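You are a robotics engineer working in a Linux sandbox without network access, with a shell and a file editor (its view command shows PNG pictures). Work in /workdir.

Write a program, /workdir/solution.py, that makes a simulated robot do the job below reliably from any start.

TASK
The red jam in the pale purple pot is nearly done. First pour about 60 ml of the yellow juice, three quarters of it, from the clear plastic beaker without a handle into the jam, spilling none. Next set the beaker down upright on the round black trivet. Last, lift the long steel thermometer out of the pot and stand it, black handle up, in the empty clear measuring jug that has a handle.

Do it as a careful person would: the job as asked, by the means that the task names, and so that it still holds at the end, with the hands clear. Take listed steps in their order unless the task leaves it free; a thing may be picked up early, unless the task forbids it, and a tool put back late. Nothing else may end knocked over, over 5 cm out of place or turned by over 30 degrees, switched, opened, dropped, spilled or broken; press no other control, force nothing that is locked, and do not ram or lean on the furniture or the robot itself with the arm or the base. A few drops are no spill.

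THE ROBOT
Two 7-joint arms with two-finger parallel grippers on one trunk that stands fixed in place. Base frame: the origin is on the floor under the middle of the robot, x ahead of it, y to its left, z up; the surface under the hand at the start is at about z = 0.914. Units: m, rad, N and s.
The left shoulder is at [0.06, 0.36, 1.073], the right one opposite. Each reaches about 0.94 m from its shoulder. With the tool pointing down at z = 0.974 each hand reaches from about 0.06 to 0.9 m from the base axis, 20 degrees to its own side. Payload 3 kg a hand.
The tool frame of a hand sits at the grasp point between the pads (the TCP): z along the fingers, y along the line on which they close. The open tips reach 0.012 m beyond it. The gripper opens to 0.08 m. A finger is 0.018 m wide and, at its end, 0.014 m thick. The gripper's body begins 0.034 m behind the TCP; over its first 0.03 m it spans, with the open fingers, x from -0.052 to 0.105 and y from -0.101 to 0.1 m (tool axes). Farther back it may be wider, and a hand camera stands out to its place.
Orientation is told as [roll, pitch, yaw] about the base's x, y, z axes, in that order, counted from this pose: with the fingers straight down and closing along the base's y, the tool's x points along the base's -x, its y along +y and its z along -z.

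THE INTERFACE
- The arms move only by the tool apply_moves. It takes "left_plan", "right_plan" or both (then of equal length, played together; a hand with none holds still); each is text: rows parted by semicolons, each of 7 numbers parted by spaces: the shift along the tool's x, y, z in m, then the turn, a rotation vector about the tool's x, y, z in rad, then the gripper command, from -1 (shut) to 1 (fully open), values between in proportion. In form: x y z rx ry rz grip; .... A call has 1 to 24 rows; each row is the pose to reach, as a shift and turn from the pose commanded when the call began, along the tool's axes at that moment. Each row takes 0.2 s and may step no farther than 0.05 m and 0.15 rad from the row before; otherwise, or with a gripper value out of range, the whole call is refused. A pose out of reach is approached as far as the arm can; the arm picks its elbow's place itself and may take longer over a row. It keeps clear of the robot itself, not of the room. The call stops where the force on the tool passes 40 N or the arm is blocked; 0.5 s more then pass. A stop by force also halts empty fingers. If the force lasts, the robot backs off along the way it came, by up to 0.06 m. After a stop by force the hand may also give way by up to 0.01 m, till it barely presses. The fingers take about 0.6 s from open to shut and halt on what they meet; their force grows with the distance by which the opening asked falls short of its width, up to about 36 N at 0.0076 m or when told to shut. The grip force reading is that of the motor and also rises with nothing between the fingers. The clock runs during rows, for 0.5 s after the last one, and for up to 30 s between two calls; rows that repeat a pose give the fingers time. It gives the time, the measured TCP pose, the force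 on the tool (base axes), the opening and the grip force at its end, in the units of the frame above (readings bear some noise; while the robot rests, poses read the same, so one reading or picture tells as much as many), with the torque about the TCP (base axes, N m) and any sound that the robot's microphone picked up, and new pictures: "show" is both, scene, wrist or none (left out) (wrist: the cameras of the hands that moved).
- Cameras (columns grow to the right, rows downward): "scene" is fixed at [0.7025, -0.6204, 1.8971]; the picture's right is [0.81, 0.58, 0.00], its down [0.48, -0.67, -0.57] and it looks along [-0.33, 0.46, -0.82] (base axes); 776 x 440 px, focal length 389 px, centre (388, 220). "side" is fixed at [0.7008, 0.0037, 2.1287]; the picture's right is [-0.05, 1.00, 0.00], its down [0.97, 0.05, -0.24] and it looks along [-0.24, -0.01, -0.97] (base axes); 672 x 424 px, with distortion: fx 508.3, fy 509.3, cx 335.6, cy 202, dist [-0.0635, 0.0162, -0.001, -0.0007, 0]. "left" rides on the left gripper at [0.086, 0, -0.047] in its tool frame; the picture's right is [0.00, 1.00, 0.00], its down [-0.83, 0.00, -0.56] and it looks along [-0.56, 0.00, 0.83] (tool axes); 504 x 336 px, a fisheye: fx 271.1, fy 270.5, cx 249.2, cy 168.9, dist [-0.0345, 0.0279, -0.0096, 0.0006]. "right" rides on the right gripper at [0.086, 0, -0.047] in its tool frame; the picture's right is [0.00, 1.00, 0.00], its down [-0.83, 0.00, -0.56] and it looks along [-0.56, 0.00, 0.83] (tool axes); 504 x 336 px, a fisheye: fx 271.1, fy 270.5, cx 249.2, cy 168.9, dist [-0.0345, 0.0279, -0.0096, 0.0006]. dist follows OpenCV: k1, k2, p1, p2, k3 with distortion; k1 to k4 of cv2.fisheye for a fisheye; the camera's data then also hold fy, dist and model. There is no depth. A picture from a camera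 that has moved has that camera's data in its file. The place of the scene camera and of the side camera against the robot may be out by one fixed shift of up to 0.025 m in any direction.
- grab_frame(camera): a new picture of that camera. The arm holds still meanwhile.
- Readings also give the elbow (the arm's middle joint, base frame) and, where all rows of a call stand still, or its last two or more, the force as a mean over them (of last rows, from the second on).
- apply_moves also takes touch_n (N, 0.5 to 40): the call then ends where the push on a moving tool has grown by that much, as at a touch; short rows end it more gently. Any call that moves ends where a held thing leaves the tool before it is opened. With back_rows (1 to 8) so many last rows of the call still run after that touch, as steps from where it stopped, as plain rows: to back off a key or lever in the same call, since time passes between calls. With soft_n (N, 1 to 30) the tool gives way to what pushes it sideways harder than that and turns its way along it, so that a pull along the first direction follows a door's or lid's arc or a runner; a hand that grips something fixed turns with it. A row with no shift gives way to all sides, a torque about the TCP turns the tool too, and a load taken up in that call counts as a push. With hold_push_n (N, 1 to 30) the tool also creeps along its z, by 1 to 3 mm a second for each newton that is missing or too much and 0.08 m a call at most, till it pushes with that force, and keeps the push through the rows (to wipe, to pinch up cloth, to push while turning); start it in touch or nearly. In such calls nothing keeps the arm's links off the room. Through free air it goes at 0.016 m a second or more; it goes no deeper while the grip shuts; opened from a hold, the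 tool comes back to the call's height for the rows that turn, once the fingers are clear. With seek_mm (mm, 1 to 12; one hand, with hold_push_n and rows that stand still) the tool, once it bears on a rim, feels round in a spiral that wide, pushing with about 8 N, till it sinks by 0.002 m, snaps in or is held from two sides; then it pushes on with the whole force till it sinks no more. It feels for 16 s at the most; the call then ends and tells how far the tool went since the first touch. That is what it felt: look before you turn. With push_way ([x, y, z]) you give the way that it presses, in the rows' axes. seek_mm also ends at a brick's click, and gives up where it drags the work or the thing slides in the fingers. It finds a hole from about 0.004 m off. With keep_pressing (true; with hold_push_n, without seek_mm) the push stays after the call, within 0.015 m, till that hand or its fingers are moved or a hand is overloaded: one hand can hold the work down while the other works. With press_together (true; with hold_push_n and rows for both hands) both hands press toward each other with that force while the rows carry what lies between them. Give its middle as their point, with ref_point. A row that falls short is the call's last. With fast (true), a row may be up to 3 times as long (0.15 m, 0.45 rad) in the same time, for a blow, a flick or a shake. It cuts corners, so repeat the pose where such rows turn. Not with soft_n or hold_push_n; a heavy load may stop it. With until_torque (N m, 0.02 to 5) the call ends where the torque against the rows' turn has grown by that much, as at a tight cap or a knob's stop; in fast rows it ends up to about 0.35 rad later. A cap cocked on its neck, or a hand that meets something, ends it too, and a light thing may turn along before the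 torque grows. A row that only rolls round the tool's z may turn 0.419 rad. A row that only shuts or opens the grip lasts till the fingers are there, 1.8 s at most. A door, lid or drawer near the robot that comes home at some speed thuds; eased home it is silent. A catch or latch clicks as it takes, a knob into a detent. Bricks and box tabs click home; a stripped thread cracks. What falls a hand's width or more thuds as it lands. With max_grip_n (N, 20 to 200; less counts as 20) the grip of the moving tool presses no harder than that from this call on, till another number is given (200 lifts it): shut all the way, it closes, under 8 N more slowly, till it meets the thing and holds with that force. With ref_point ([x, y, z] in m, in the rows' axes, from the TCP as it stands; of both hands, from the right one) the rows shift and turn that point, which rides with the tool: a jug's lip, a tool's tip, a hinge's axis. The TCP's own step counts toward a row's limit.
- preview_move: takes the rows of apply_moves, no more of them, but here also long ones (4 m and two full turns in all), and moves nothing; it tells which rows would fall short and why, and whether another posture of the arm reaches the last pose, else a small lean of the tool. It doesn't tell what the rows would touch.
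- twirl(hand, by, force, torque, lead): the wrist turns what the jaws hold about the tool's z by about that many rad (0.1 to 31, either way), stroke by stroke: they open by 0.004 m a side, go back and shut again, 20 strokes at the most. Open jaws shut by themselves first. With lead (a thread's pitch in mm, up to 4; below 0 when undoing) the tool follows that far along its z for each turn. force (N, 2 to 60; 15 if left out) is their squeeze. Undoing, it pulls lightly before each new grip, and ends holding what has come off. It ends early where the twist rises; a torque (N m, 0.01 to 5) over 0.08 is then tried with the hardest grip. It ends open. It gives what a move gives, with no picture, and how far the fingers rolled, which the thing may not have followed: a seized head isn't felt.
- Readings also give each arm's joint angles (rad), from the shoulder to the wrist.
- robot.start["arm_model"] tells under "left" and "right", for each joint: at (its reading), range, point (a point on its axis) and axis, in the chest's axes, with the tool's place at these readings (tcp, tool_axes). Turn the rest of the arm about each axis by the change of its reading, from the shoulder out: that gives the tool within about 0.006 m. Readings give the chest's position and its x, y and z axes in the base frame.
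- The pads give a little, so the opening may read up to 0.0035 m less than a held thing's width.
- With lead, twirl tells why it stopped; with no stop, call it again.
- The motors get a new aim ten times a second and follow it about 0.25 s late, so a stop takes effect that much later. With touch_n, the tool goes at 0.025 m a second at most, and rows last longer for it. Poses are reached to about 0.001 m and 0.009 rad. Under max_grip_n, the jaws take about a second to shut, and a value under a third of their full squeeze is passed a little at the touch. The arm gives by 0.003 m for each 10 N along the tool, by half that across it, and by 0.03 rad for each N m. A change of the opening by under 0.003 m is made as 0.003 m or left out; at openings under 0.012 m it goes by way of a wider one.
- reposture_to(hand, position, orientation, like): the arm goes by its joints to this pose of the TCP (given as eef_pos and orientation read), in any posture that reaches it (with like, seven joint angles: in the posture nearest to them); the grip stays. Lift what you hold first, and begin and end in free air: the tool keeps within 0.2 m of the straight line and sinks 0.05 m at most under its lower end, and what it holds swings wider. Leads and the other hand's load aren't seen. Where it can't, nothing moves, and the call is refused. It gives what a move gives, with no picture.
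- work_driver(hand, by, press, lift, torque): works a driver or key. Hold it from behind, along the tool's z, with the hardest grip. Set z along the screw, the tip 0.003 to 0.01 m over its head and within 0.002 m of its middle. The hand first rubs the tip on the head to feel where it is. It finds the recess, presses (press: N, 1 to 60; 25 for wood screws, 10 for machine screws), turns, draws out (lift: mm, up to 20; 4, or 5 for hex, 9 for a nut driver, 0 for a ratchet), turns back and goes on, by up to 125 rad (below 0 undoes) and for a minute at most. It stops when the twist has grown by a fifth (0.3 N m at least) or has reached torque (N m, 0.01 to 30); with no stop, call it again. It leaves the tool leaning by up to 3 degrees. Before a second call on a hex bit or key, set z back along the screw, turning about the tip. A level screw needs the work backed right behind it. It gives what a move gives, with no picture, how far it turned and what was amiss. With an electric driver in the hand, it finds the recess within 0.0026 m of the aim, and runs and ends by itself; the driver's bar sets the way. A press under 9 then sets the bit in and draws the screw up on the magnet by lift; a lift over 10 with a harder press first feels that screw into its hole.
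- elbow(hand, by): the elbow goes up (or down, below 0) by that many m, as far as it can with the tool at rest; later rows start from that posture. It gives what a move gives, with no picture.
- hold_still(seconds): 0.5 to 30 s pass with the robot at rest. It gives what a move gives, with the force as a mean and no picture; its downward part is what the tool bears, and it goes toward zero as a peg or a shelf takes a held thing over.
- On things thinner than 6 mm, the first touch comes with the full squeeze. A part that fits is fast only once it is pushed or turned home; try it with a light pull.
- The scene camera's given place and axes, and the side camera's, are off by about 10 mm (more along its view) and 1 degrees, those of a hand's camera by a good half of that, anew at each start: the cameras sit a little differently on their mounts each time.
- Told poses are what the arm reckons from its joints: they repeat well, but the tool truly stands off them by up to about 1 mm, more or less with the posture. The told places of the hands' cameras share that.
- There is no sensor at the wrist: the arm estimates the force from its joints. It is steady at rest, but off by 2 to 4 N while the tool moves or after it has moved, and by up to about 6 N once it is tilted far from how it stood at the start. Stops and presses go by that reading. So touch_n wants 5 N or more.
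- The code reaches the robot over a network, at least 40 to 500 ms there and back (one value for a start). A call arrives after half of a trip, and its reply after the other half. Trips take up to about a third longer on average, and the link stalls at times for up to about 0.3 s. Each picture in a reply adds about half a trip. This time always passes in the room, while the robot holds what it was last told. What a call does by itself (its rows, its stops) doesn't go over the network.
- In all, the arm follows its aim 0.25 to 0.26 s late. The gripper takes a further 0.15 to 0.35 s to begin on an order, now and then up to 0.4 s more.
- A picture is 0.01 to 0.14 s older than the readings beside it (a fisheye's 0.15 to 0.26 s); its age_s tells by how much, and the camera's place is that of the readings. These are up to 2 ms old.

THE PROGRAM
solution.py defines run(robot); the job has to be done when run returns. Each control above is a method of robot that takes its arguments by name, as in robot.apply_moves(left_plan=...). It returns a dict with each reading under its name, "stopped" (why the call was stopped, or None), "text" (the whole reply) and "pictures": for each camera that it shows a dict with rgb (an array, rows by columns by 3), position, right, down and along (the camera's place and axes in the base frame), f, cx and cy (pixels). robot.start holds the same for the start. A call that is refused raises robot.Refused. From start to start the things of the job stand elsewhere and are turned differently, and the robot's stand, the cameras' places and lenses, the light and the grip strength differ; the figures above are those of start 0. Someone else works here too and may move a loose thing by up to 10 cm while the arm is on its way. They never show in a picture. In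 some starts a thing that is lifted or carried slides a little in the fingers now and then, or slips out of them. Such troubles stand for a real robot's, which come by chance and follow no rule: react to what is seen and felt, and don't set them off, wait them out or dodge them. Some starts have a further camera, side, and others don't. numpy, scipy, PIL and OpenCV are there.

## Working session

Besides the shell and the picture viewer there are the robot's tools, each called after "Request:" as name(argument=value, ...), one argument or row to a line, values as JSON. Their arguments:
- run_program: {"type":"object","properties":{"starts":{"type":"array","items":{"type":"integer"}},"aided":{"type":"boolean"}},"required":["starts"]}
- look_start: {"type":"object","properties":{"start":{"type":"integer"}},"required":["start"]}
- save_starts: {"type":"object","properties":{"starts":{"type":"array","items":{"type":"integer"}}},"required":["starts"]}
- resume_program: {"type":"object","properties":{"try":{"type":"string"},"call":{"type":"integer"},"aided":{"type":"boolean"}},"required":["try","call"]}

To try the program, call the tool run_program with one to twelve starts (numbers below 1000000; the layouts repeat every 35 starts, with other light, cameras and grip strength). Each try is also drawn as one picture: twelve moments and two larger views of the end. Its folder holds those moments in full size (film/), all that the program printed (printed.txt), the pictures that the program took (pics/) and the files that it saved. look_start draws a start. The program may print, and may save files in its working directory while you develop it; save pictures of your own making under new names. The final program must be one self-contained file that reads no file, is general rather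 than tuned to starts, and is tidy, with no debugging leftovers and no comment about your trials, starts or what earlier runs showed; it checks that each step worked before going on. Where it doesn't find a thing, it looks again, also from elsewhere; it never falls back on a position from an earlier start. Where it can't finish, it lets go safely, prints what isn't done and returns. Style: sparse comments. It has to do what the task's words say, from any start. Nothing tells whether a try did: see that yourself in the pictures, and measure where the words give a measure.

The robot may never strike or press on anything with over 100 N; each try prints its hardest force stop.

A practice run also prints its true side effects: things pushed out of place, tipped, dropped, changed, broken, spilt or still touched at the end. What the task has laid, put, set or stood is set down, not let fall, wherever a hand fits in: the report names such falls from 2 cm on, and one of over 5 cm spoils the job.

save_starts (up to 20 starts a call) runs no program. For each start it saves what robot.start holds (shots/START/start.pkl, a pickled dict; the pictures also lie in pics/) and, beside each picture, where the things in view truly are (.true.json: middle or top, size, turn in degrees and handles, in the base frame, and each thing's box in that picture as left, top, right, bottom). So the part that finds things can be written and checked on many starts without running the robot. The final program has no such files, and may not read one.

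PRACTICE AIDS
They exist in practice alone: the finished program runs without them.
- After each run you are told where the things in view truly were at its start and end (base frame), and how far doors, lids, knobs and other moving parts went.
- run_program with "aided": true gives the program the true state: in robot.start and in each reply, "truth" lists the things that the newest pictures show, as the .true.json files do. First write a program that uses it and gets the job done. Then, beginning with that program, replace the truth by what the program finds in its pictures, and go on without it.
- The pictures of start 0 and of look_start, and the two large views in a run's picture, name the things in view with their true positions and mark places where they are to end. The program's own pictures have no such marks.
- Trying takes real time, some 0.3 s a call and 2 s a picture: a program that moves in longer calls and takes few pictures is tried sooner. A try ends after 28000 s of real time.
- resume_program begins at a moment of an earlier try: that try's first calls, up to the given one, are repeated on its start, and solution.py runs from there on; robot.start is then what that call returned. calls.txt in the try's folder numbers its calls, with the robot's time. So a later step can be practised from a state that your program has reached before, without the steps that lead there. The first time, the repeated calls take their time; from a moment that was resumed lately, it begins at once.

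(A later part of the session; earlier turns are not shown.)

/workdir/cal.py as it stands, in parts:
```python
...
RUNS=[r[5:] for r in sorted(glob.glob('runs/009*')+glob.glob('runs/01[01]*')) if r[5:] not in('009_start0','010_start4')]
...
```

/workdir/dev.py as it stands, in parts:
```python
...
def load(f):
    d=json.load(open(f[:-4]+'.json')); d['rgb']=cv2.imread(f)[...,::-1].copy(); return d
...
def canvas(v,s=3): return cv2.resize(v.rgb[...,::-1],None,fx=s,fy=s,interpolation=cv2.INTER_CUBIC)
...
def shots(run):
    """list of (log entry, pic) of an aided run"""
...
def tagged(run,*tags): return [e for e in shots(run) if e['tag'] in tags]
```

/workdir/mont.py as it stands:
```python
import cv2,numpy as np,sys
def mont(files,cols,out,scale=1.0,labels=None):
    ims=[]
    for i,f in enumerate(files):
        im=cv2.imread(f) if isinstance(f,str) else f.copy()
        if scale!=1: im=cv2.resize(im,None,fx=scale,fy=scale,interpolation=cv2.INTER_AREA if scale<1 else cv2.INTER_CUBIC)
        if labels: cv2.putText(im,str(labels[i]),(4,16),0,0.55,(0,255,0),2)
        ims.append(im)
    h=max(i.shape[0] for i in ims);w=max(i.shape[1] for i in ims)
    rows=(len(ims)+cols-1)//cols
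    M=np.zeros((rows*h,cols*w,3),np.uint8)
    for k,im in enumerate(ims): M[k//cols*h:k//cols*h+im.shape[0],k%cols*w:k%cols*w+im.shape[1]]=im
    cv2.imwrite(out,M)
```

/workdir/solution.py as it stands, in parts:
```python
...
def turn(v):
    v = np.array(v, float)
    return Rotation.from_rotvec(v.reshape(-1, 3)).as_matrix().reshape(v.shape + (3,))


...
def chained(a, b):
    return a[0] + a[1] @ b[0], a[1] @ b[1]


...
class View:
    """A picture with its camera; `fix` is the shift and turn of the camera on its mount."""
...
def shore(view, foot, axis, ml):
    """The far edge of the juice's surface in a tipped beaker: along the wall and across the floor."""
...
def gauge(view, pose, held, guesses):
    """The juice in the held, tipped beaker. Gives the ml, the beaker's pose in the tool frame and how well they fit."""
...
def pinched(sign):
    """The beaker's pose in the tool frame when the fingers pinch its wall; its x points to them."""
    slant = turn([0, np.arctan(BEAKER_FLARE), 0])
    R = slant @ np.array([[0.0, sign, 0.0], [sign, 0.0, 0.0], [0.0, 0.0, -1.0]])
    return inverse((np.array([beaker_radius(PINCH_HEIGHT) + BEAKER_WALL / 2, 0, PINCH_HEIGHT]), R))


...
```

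Request:
run_program(
  starts=[116,140,141],
  aided=true,
)

```text
start 116: the program ran to its end; ended at 193 s after 129 calls; force stops 0; side effects: none; picture: runs/013_start116/film.png
truly, at the start (base frame, m): measuring beaker middle [0.401, 0.124, 0.965], turned -93.0 degrees; jam pot middle [0.387, -0.131, 0.975], turned 88.0 degrees; trivet top [0.337, 0.377, 0.932], turned -151.0 degrees; jam thermometer middle [0.257, -0.083, 1.08], turned 69.0 degrees; measuring jug top [0.404, -0.516, 0.918], turned -7.0 degrees; dotted spatula middle [0.416, -0.234, 1.015], turned -164.0 degrees; measuring jug middle [0.419, -0.518, 0.986], turned -7.0 degrees; strawberry middle [0.56, -0.37, 0.929], turned -90.0 degrees; strawberry middle [0.6, -0.42, 0.93], turned -23.0 degrees; strawberry middle [0.55, -0.465, 0.929], turned 111.0 degrees; strawberry middle [0.64, -0.386, 0.927], turned 46.0 degrees; strawberry middle [0.65, -0.455, 0.93], turned 178.0 degrees; bruised strawberry middle [0.61, -0.507, 0.927], turned -113.0 degrees; jar lid middle [0.695, 0.13, 0.994], turned -80.0 degrees; thermometer clip middle [0.257, -0.079, 1.024], turned to -7.7 degrees (shut -19.0, open 25.0)
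truly, at the end (base frame, m): measuring beaker middle [0.34, 0.377, 0.983], turned 91.0 degrees; jam pot middle [0.387, -0.131, 0.975], turned 88.0 degrees; trivet top [0.337, 0.377, 0.932], turned -151.0 degrees; jam thermometer middle [0.405, -0.474, 1.081], turned -176.0 degrees; thermometer clip middle [0.402, -0.489, 1.028], turned to -19.0 degrees (shut -19.0, open 25.0); dotted spatula middle [0.415, -0.234, 1.015], turned -163.0 degrees; measuring jug middle [0.419, -0.518, 0.986], turned -7.0 degrees; strawberry middle [0.56, -0.37, 0.929], turned -90.0 degrees; strawberry middle [0.55, -0.465, 0.929], turned 111.0 degrees; strawberry middle [0.6, -0.42, 0.93], turned -23.0 degrees; strawberry middle [0.64, -0.386, 0.927], turned 46.0 degrees; bruised strawberry middle [0.61, -0.507, 0.927], turned -113.0 degrees; strawberry middle [0.65, -0.455, 0.93], turned 178.0 degrees; dish cloth middle [0.595, -0.62, 0.917], its own corners [[0.516, -0.546, 0.915], [0.516, -0.553, 0.917], [0.52, -0.552, 0.918], [0.524, -0.549, 0.92]], 26% lying open; canning pot lid middle [0.553, 0.838, 1.225], turned -76.0 degrees; trivet middle [0.337, 0.377, 0.923], turned -151.0 degrees
truly, parts that move: thermometer clip turns from -19 (shut) to 25 (open) degrees: -7.7 at the start, -19 to -7.7 on the way, -19 at the end; dial turns from 0 (shut) to 355 (open) degrees: 0 at the start, 0 to 0 on the way, 0 at the end; drawer cabinet top drawer slides from 0 (shut) to 400 (open) mm: 0 at the start, 0 to 0 on the way, 0 at the end; front right burner knob turns from 0 (shut) to 165 (open) degrees: 0 at the start, 0 to 0 on the way, 0 at the end; wide cabinet drawer slides from 0 (shut) to 400 (open) mm: 0 at the start, 0 to 0 on the way, 0 at the end
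p0.54(1); b0.36(1); t0.66(1); j0.40(2); p0.54(1); clip 154 1.0; b0.42(1); b0.33(0); b0.26(1); w4.7 t54
; p0.33(1); ml 86.1 0.58 z3 s-4; ml 85.7 0.61 z3 s-3; ml 32.0 0.58 z3 s-2; ml 30.6 0.65 z2 s-1; ml 29.8 0.52 z5 s-3; ml 27.0 0.50 z2 s-1; ml 26.7 0.47 z3 s-2; poured 58.9 t111
; t0.51(1); STOP set_beaker_down/lower 124.6 stopped in row 16 (left hand): the force on the tool changed by as muc  ; down True -2; b0.41(1); t0.68(1); j0.70(1); p0.42(1); clip 158 2.1; loop [0.6 0.4]; loop [0.5]; w38.7 t165; j0.43(2); STOP stand_thermometer/lower 187.1 stopped in row 13 (right hand): the force on the tool changed by as mu  ; down True 1; end t 193

start 140: the program ran to its end; ended at 204 s after 134 calls; force stops 0; side effects: measuring jug was pushed out of place; thermometer is still touched; picture: runs/013_start140/film.png
truly, at the start (base frame, m): measuring beaker middle [0.409, 0.172, 0.965], turned -84.0 degrees; jam pot middle [0.549, -0.129, 0.975], turned 3.0 degrees; trivet top [0.448, 0.469, 0.932], turned -57.0 degrees; jam thermometer middle [0.586, 0.004, 1.08], turned -16.0 degrees; measuring jug top [0.501, -0.487, 0.918], turned -166.0 degrees; dotted spatula middle [0.448, -0.166, 1.015], turned 111.0 degrees; thermometer clip middle [0.59, 0.004, 1.024], turned to -7.7 degrees (shut -19.0, open 25.0); jar lid middle [0.795, 0.18, 0.994], turned -80.0 degrees; capped canning jar middle [0.795, 0.18, 0.956], turned -80.0 degrees; open canning jar middle [0.795, 0.28, 0.956], turned -60.0 degrees; trivet middle [0.448, 0.469, 0.923], turned -57.0 degrees
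truly, at the end (base frame, m): measuring beaker middle [0.45, 0.484, 0.983], turned -173.0 degrees; jam pot middle [0.549, -0.129, 0.975], turned 3.0 degrees; trivet top [0.448, 0.469, 0.932], turned -57.0 degrees; jam thermometer middle [0.523, -0.38, 1.08], turned 162.0 degrees; measuring jug top [0.505, -0.458, 0.93], turned -162.0 degrees; thermometer clip middle [0.515, -0.401, 1.03], turned to -19.0 degrees (shut -19.0, open 25.0); measuring jug middle [0.491, -0.445, 0.997], turned -162.0 degrees; dotted spatula middle [0.448, -0.166, 1.015], turned 111.0 degrees; strawberry middle [0.65, -0.415, 0.929], turned 111.0 degrees; strawberry middle [0.66, -0.32, 0.929], turned -90.0 degrees; strawberry middle [0.7, -0.37, 0.93], turned -23.0 degrees; bruised strawberry middle [0.71, -0.457, 0.927], turned -113.0 degrees; strawberry middle [0.74, -0.336, 0.927], turned 46.0 degrees; strawberry middle [0.75, -0.405, 0.93], turned 178.0 degrees; dish cloth middle [0.695, -0.57, 0.917], its own corners [[0.616, -0.496, 0.915], [0.616, -0.503, 0.917], [0.62, -0.502, 0.918], [0.624, -0.499, 0.92]], 26% lying open; trivet middle [0.448, 0.469, 0.923], turned -57.0 degrees
truly, parts that move: thermometer clip turns from -19 (shut) to 25 (open) degrees: -7.7 at the start, -19 to -7.7 on the way, -19 at the end; dial turns from 0 (shut) to 355 (open) degrees: 0 at the start, 0 to 0 on the way, 0 at the end; drawer cabinet top drawer slides from 0 (shut) to 400 (open) mm: 0 at the start, 0 to 0 on the way, 0 at the end; front right burner knob turns from 0 (shut) to 165 (open) degrees: 0 at the start, 0 to 0 on the way, 0 at the end; back right burner knob turns from 0 (shut) to 165 (open) degrees: 0 at the start, 0 to 0 on the way, 0 at the end
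p0.59(1); b0.36(1); t0.70(2); j0.37(1); p0.65(1); clip 71 2.5; b0.43(2); b0.51(3); b0.29(1); w4.6 t57
; p0.28(2); ml 82.5 0.77 z2 s0; ml 82.7 0.79 z2 s0; ml 28.2 0.73 z2 s-1; ml 28.3 0.77 z2 s0; ml 20.5 0.76 z2 s0; ml 20.7 0.80 z2 s0; poured 61.8 t109
; t0.56(1); STOP set_beaker_down/lower 124.8 stopped in row 14 (left hand): the force on the tool changed by as muc  ; down True 2; b0.48(0); b0.42(1); t0.65(1); j0.70(1); p0.32(1); clip 74 2.6; loop [0.8 0.8]; loop [0.6]; w40.2 t172; j0.35(1); STOP stand_thermometer/lower 196.4 stopped in row 8 (right hand): the force on the tool changed by as muc  ; STOP stand_thermometer/lower 197.9 stopped in row 4 (right hand): the force on the tool changed by as muc  ; down True 12; end t 204

start 141: the program crashed; ended at 186 s after 113 calls; force stops 0; side effects: thermometer is still touched; picture: runs/013_start141/film.png
truly, at the start (base frame, m): measuring beaker middle [0.42, 0.203, 0.965], turned 87.0 degrees; jam pot middle [0.43, -0.078, 0.975], turned -7.0 degrees; trivet top [0.381, 0.389, 0.932], turned 33.0 degrees; jam thermometer middle [0.491, 0.047, 1.08], turned -27.0 degrees; measuring jug top [0.429, -0.484, 0.918], turned -145.0 degrees; thermometer clip middle [0.495, 0.046, 1.024], turned to -7.7 degrees (shut -19.0, open 25.0); dotted spatula middle [0.324, -0.096, 1.015], turned 100.0 degrees; jar lid middle [0.745, 0.13, 0.994], turned -80.0 degrees; trivet middle [0.381, 0.389, 0.923], turned 33.0 degrees; capped canning jar middle [0.745, 0.13, 0.956], turned -80.0 degrees; open canning jar middle [0.745, 0.23, 0.956], turned -60.0 degrees
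truly, at the end (base frame, m): measuring beaker middle [0.382, 0.39, 0.983], turned 35.0 degrees; jam pot middle [0.43, -0.078, 0.975], turned -7.0 degrees; trivet top [0.381, 0.389, 0.932], turned 33.0 degrees; jam thermometer middle [0.458, -0.019, 1.234], turned -27.0 degrees; measuring jug top [0.429, -0.484, 0.918], turned -145.0 degrees; dotted spatula middle [0.325, -0.096, 1.015], turned 101.0 degrees; trivet middle [0.381, 0.389, 0.923], turned 33.0 degrees; cooktop light key middle [0.666, 0.718, 1.535], slid to -0.0 (shut 0.0, open 0.002); canning pot lid middle [0.603, 0.838, 1.225], turned -76.0 degrees; microwave start key middle [0.666, 0.69, 1.595], slid to -0.0 (shut 0.0, open 0.002)
truly, parts that move: thermometer clip turns from -19 (shut) to 25 (open) degrees: -7.7 at the start, -7.9 to -7.7 on the way, -7.9 at the end; drawer cabinet top drawer slides from 0 (shut) to 400 (open) mm: 0 at the start, 0 to 0 on the way, 0 at the end; dial turns from 0 (shut) to 355 (open) degrees: 0 at the start, 0 to 0 on the way, 0 at the end; front right burner knob turns from 0 (shut) to 165 (open) degrees: 0 at the start, 0 to 0 on the way, 0 at the end; back right burner knob turns from 0 (shut) to 165 (open) degrees: 0 at the start, 0 to 0 on the way, 0 at the end; cooktop light key slides from 0 (shut) to 2 (open) mm: -0 at the start, -0 to -0 on the way, -0 at the end; microwave start key slides from 0 (shut) to 2 (open) mm: -0 at the start, -0 to -0 on the way, -0 at the end
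p0.54(1); b0.43(2); t0.65(1); j0.40(1); p0.54(1); clip 63 3.5; b0.41(2); b0.48(1); b0.33(1); w4.5 t67
; p0.29(1); ml 82.7 0.71 z0 s-1; ml 82.1 0.79 z0 s-1; ml 27.8 0.73 z0 s-1; ml 27.7 0.77 z-1 s-1; ml 19.9 0.73 z0 s-1; ml 19.9 0.80 z-1 s-1; poured 62.1 t122
; t0.43(1); STOP set_beaker_down/lower 136.5 stopped in row 15 (left hand): the force on the tool changed by as muc  ; down True 0; b0.45(3); t0.66(1); j0.73(1); p0.34(1); clip 62 2.2; loop [0.8 0.7]; loop [0.6]; w37.8 t186; EXC choose ValueError not enough values to unpack (expected 2, got 0); Traceback (most recent call last):
  File "<frozen runpy>", line 203, in _run_module_as_main
  File "<frozen runpy>", line 88, in _run_code
  File "solution.py", line 1167, in run
    _run(robot)
    ~~~~^^^^^^^
  File "solution.py", line 1099, in run
    step()
    ~~~~^^
  File "solution.py", line 1078, in stand_thermometer
    self.sight(arm, jug, self.facing_jug, 190, step=0.03)
    ~~~~~~~~~~^^^^^^^^^^^^^^^^^^^^^^^^^^^^^^^^^^^^^^^^^^^
  File "solution.py", line 872, in sight
    i = arm.travel(poses(guess), **travel)
  File "solution.py", line 767, in travel
    i, way = self.choose(options, costs, **limits)
             ~~~~~~~~~~~^^^^^^^^^^^^^^^^^^^^^^^^^^
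  File "solution.py", line 1142, in g
    try: r = f(*a, **k)
             ~^^^^^^^^^
  File "solution.py", line 697, in choose
    tail_p, tail_R = (np.array(part) for part in zip(*tails))
    ^^^^^^^^^^^^^^
ValueError: not enough values to unpack (expected 2, got 0)
```

View /workdir/runs/013_start140/film.png

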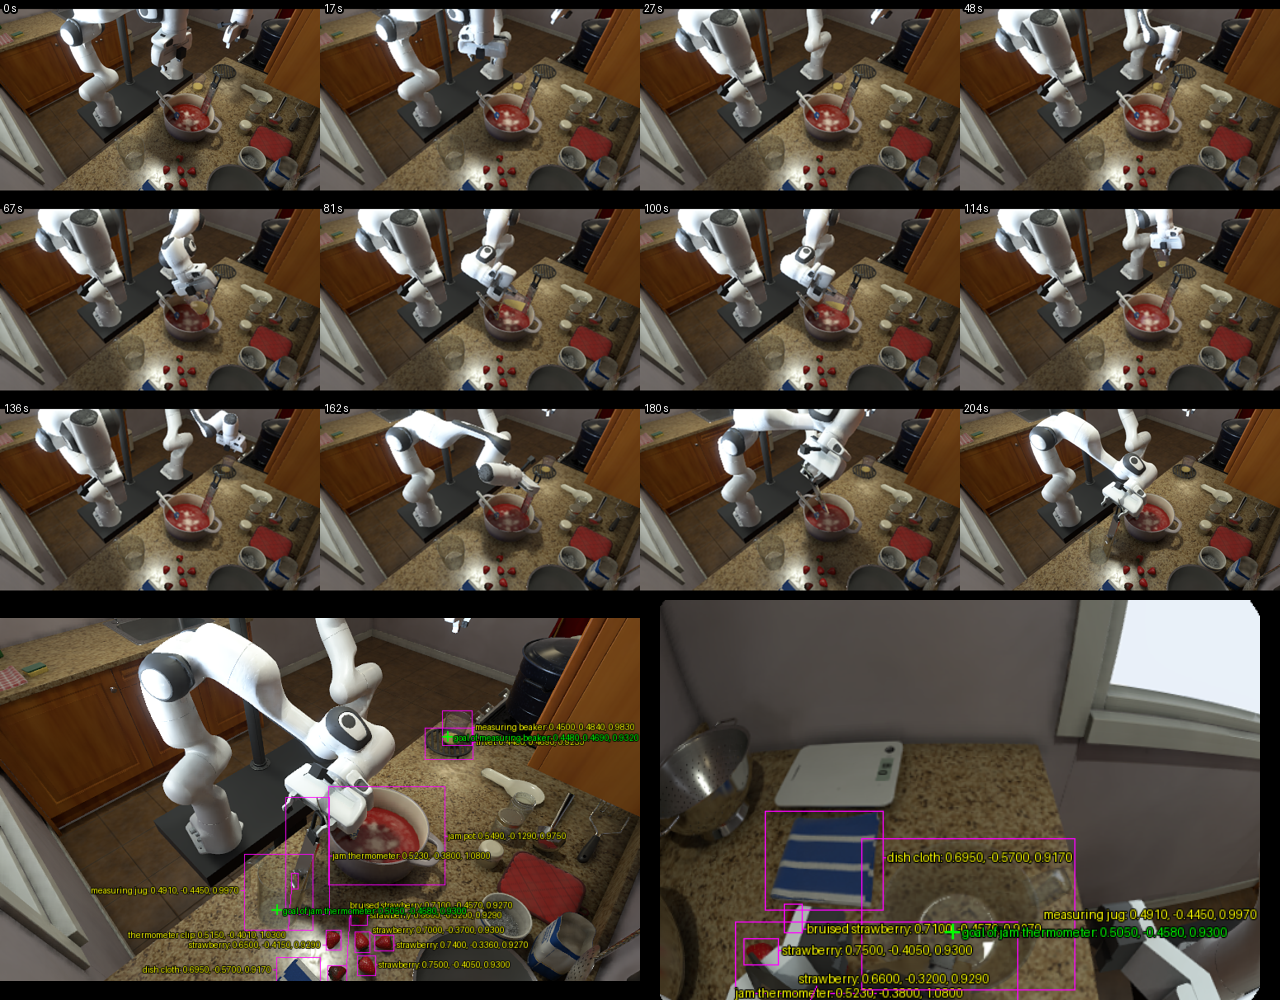

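```bash
cd /workdir && cat >> dev.py <<'E'
def inhand(run):
    for e in shots(run):
        if e.get('held'):
            n='measuring beaker' if e['side']=='left' else 'jam thermometer'
            t=e['truth'].get(n)
            if not t: continue
            h=[np.array(x) for x in e['held']]
            c=h[0]+h[1]@([0,0,.051] if e['side']=='left' else [-.004,.0058,0])
            ax=e['R']@h[1][:,2]
            print(e['tag'][-30:],round(e['t']),'w%.1f'%(e['width']*1000),'true-held',np.round((e['R'].T@(np.array(t['centre'])-e['p'])-c)*1000,1),'tilt',t['tilt'],round(np.degrees(np.arccos(ax[2])),1))
E
python -c "
from dev import *
for r in ('013_start140','013_start116','013_start141'): print(r); inhand(r)
L=shots('013_start140')
mont([np.clip(cv2.imread(e['file'])*1.3,0,255).astype(np.uint8) for e in L[-3:]],3,'v/a.png')
"; tail -22 runs/013_start140/calls.txt
```

```text
013_start140
pour/over_pot 68 w4.6 true-held [-0.1  1.6 -0.3] tilt 45 44.7
pour/read_juice 71 w4.6 true-held [-0.2  1.6 -0.3] tilt 45 44.7
pour/read_juice 74 w4.6 true-held [ 0.4  0.7 -2.1] tilt 45 44.9
pour/read_juice 89 w4.3 true-held [ 1.4  0.7 -2.2] tilt 52 52.1
pour/read_juice 91 w4.3 true-held [ 1.   1.1 -2.2] tilt 52 51.9
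pour/read_juice 104 w4.3 true-held [ 0.7  1.5 -1.9] tilt 52 52.3
pour/read_juice 107 w4.3 true-held [ 0.4  1.6 -1.9] tilt 52 52.3
set_beaker_down/sight 119 w4.0 true-held [ 1.9  1.4 -1.8] tilt 5 0.1
stand_thermometer/sight 181 w40.0 true-held [-9.8 -3.1 13.1] tilt 22 26.9
013_start116
pour/over_pot 69 w4.7 true-held [ 0.1  1.7 -0.8] tilt 45 45.1
pour/read_juice 72 w4.7 true-held [ 0.1  1.7 -0.8] tilt 45 45.1
pour/read_juice 74 w4.7 true-held [ 3.3  0.8 -4.1] tilt 45 45.2
pour/read_juice 89 w4.7 true-held [ 3.4  0.3 -3.1] tilt 52 52.0
pour/read_juice 91 w4.7 true-held [ 3.   0.7 -3.5] tilt 52 52.1
pour/read_juice 104 w4.7 true-held [ 2.1  0.9 -2.1] tilt 52 52.2
pour/read_juice 106 w4.7 true-held [ 2.8  1.6 -5.9] tilt 52 52.2
pour/read_juice 109 w4.7 true-held [ 2.2  1.1 -2.9] tilt 52 52.3
set_beaker_down/sight 118 w4.7 true-held [ 2.8  0.8 -3.4] tilt 2 0.1
stand_thermometer/sight 171 w38.5 true-held [-0.9  0.7  1. ] tilt 17 17.3
013_start141
pour/over_pot 77 w4.5 true-held [ 0.6  1.8 -0.5] tilt 45 44.7
pour/read_juice 81 w4.5 true-held [ 0.6  1.8 -0.5] tilt 45 44.7
pour/read_juice 84 w4.5 true-held [ 1.1  1.4 -0.7] tilt 45 45.1
pour/read_juice 100 w4.5 true-held [ 0.4  0.6 -0.1] tilt 52 52.2
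pour/read_juice 103 w4.5 true-held [0.1 0.9 0. ] tilt 52 51.8
pour/read_juice 117 w4.2 true-held [-0.1  1.2 -0.6] tilt 52 52.1
pour/read_juice 120 w4.2 true-held [ 0.2  1.8 -0.2] tilt 52 52.1
set_beaker_down/sight 130 w4.2 true-held [-0.2  1.   0.1] tilt 1 0.4
113 162.7 s hold_still
114 162.8 s grab_frame
115 166.3 s apply_moves
116 168.3 s apply_moves
117 170.7 s apply_moves
118 172.7 s apply_moves
119 173.2 s preview_move
120 176.7 s apply_moves
121 180.0 s apply_moves
122 181.1 s hold_still
123 181.2 s grab_frame
124 181.8 s preview_move
125 184.2 s apply_moves
126 188.7 s apply_moves
127 192.9 s apply_moves
128 194.1 s apply_moves
129 196.4 s apply_moves
130 197.9 s apply_moves
131 198.9 s apply_moves
132 200.3 s apply_moves
133 201.6 s apply_moves
134 204.2 s apply_moves
```

View /workdir/v/a.png

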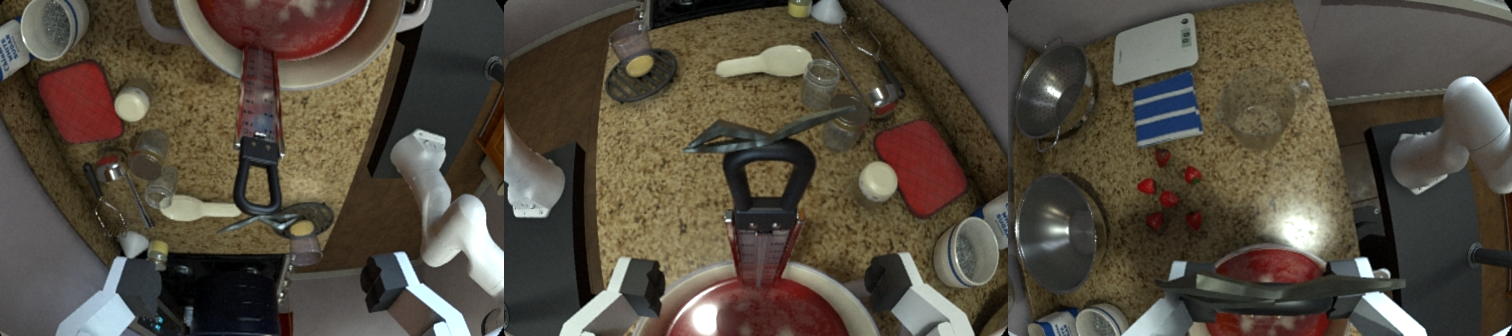

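```bash
cd /workdir && python - <<'E'
from cal import *
for run in RUNS:
    L=shots(run)
    print(run[4:].ljust(9),[(round(e['width']*1000,1),e['truth']['measuring beaker'].get('tilt')) for e in L if e['tag'] in('beaker up','tilt45','over trivet')])
ims=[]
for run,tag in (('013_start140','pour/over_pot'),('013_start140','set_beaker_down/sight'),('011_start120','over trivet'),('011_start114','over trivet')):
    e=tagged(run,tag)[0]; ims.append(np.clip(cv2.imread(e['file'])*1.3,0,255).astype(np.uint8))
mont(ims,2,'v/a.png',1.5)
E
```

```text
start18   [(3.3, 1), (3.0, 44), (2.7, 1)]
start6    [(4.0, 1), (4.0, 44), (3.4, 3)]
start0    [(4.5, 1), (4.0, 44), (4.0, 44), (0.0, 85)]
start1    [(4.6, 1), (4.6, 44), (4.6, 44), (4.3, 1)]
start12   [(4.3, 1), (4.2, 44), (4.3, 44), (4.0, 1)]
start13   [(4.7, 1), (4.7, 44), (4.7, 44), (4.3, 1)]
start2    [(2.8, 1), (2.8, 44), (2.8, 44), (2.5, 1)]
start3    [(2.9, 1), (2.9, 44), (2.9, 44), (2.6, 1)]
start5    [(4.0, 1), (4.0, 43), (3.0, 44), (2.7, 1)]
start109  [(4.4, 1), (4.4, 44), (4.4, 44), (4.4, 1)]
start112  [(4.7, 1), (4.7, 44), (4.7, 44), (4.7, 1)]
start113  [(4.8, 1), (4.8, 44), (4.6, 44), (4.6, 1)]
start114  [(3.5, 1), (3.5, 44), (3.1, 44), (3.1, 1)]
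start115  [(4.7, 1), (4.7, 44), (4.7, 44), (4.7, 1)]
start116  [(4.7, 1)]
start119  [(4.8, 1), (4.8, 44), (4.6, 44), (4.6, 1)]
start120  [(2.9, 1), (2.9, 43), (2.6, 44), (2.9, 1)]
start121  [(3.9, 1), (3.6, 44), (3.6, 44), (3.1, 2)]
start122  [(4.8, 1), (4.8, 44), (4.6, 44), (4.6, 1)]
```

View /workdir/v/a.png

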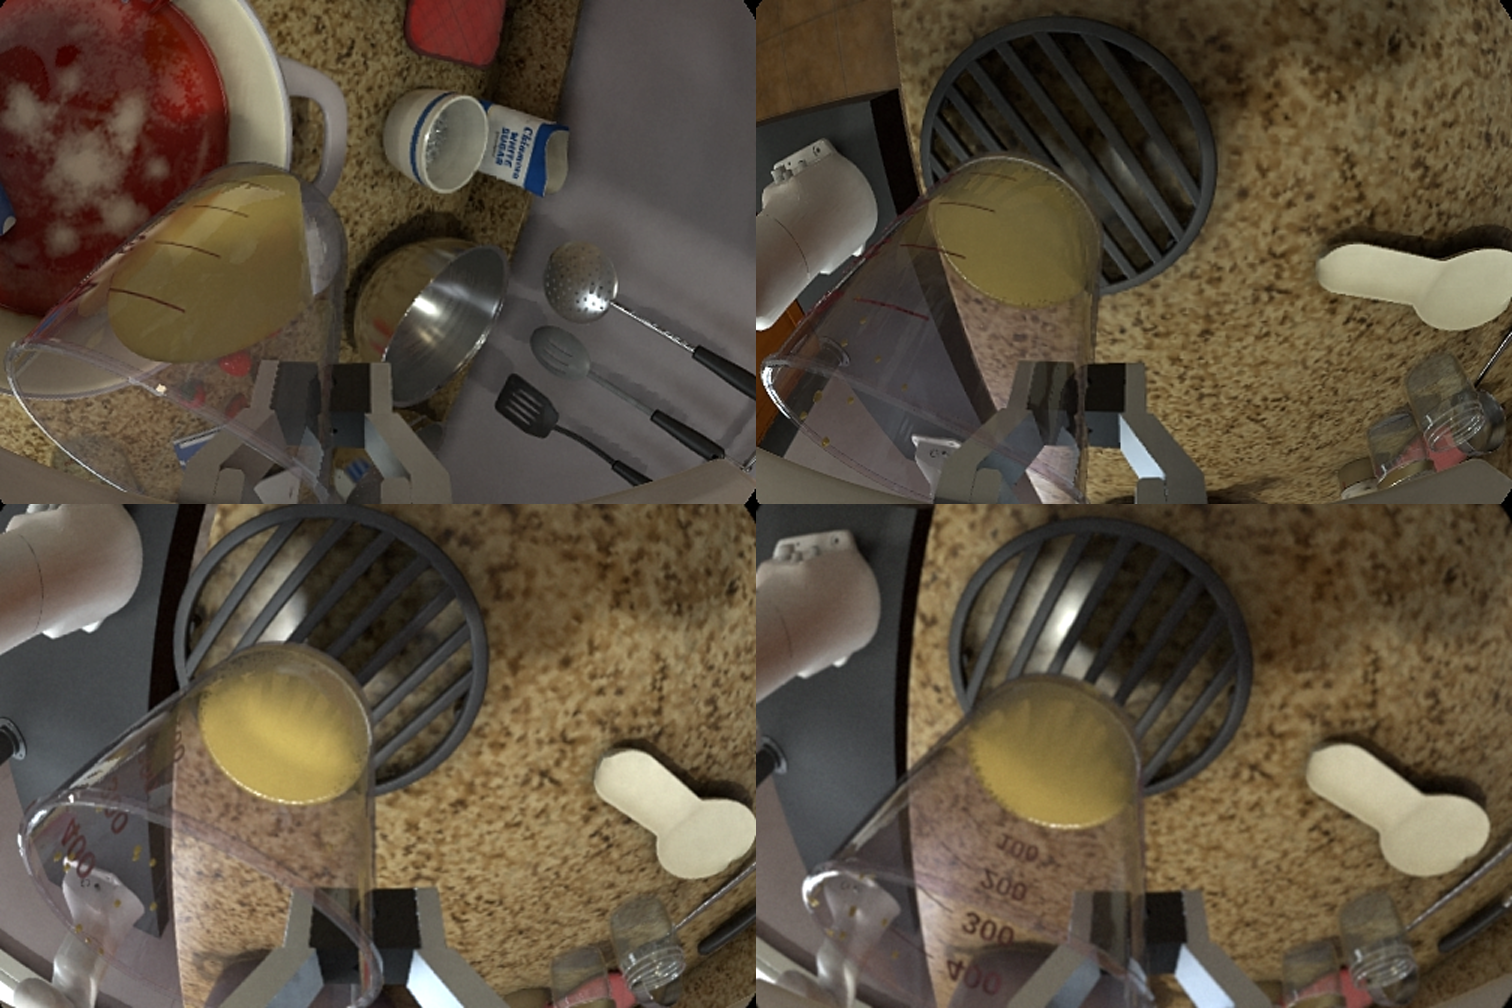

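```bash
cd /workdir && ls runs/013_start140/film; python - <<'E'
import cv2,glob
from mont import mont
f=sorted(glob.glob('runs/013_start140/film/*'))
ims=[cv2.imread(x) for x in f]; print([i.shape for i in ims][-4:])
im=ims[11]; h,w=im.shape[:2]
cv2.imwrite('v/a.png',cv2.resize(im[int(h*.38):int(h*.92),int(w*.33):int(w*.65)],None,fx=4,fy=4,interpolation=cv2.INTER_CUBIC))
E
```

```text
00_0s.png
01_17s.png
02_27s.png
03_48s.png
04_67s.png
05_81s.png
06_100s.png
07_114s.png
08_136s.png
09_162s.png
10_180s.png
11_204s.png
[(400, 640, 3), (400, 640, 3), (400, 640, 3), (400, 640, 3)]
```

View /workdir/v/a.png

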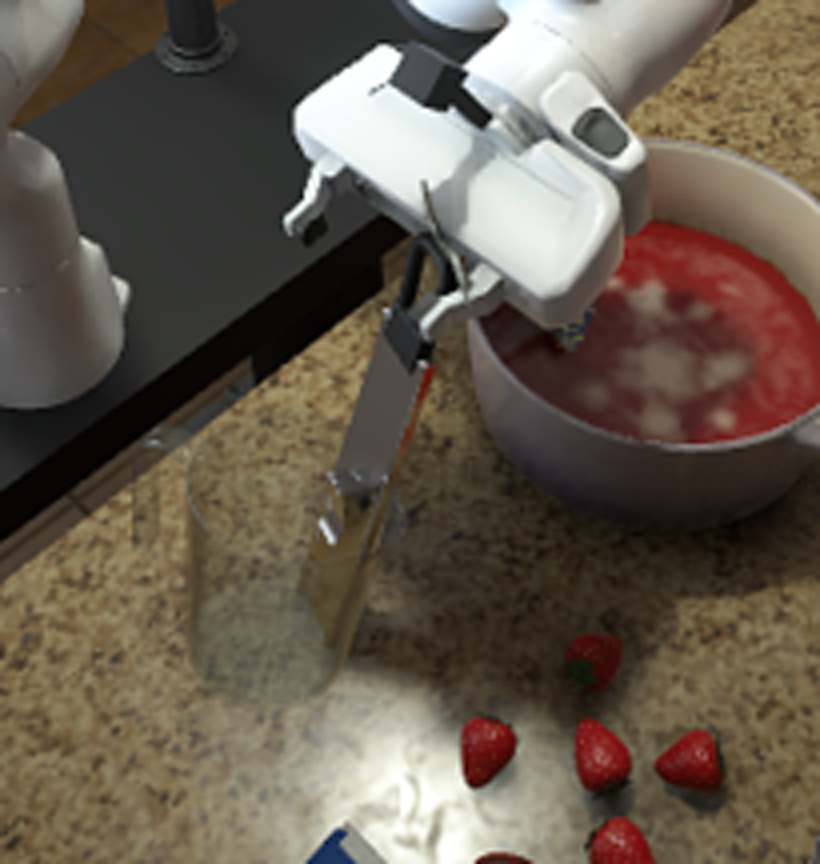

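```bash
cd /workdir && cat > t28.py <<'E'
from dev import *
import solution as S,sys
for dy,rx in ((0,0),(.0012,0),(.0018,0),(.0018,.008),(.0018,-.008)):
  print(dy,rx,end=': ')
  for run in ('013_start140','013_start116','013_start141'):
    es=tagged(run,'pour/read_juice')
    for e,g in ((es[1],80),(es[2],25),(es[-1],20)):
        v=S.View(load(e['file']),np.array(e['fix']))
        h=S.pinched(1); h=(S.turn([rx,0,0])@h[0]+[0,dy,0],S.turn([rx,0,0])@h[1])
        ml,hh,sh=S.gauge(v,(e['p'],e['R']),h,g+np.linspace(-18,18,7))
        print('%.1f(%.2f,%d)'%(ml,sh,round((hh[0]-h[0])[2]*1000)),end=' ')
    print('|',end=' ')
  print()
ims=[]
for k in (1,2,-1):
    e=tagged('013_start116','pour/read_juice')[k]; v=S.View(load(e['file']),np.array(e['fix'])); im=np.clip(canvas(v,2)*1.5,0,255).astype(np.uint8)
    h=S.pinched(1); h=(h[0]+[0,.0016,0],h[1])
    ml,hh,sh=S.gauge(v,(e['p'],e['R']),h,[80,25,20][min(k-1,2) if k>0 else 2]+np.linspace(-18,18,7))
    f,A=S.chained((e['p'],e['R']),hh)
    for u in S.shore(v,f,A[:,2],ml)[0]: cv2.circle(im,(int(u[0]*2+1),int(u[1]*2+1)),1,(0,255,0),-1)
    ims.append(im[140:600,50:550])
mont(ims,3,'v/a.png')
E
python t28.py
```

```text
0 0: 82.6(0.82,2) 28.1(0.74,2) 20.7(0.77,2) | 71.6(0.59,-2) 32.1(0.55,3) 26.9(0.48,2) | 82.0(0.80,0) 27.7(0.77,0) 19.9(0.76,-1) | 
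0.0012 0: 81.3(0.79,1) 27.4(0.79,1) 20.1(0.80,1) | 82.9(0.61,1) 29.9(0.62,0) 26.2(0.55,1) | 80.6(0.86,-1) 27.2(0.79,-2) 19.4(0.86,-2) | 
0.0018 0: 80.2(0.83,0) 27.1(0.77,0) 19.9(0.83,0) | 81.7(0.67,0) 29.9(0.53,0) 25.8(0.59,0) | 79.9(0.83,-2) 26.8(0.86,-2) 19.2(0.83,-2) | 
0.0018 0.008: 80.9(0.82,1) 27.5(0.77,1) 20.2(0.85,1) | 82.1(0.67,1) 30.3(0.64,1) 26.4(0.53,1) | 80.3(0.79,-1) 27.2(0.83,-2) 19.5(0.86,-2) | 
0.0018 -0.008: 80.0(0.88,0) 26.7(0.76,-1) 19.6(0.83,0) | 81.4(0.65,0) 29.3(0.62,-1) 25.6(0.55,0) | 79.6(0.74,-2) 26.3(0.85,-3) 18.9(0.89,-3) | 
```

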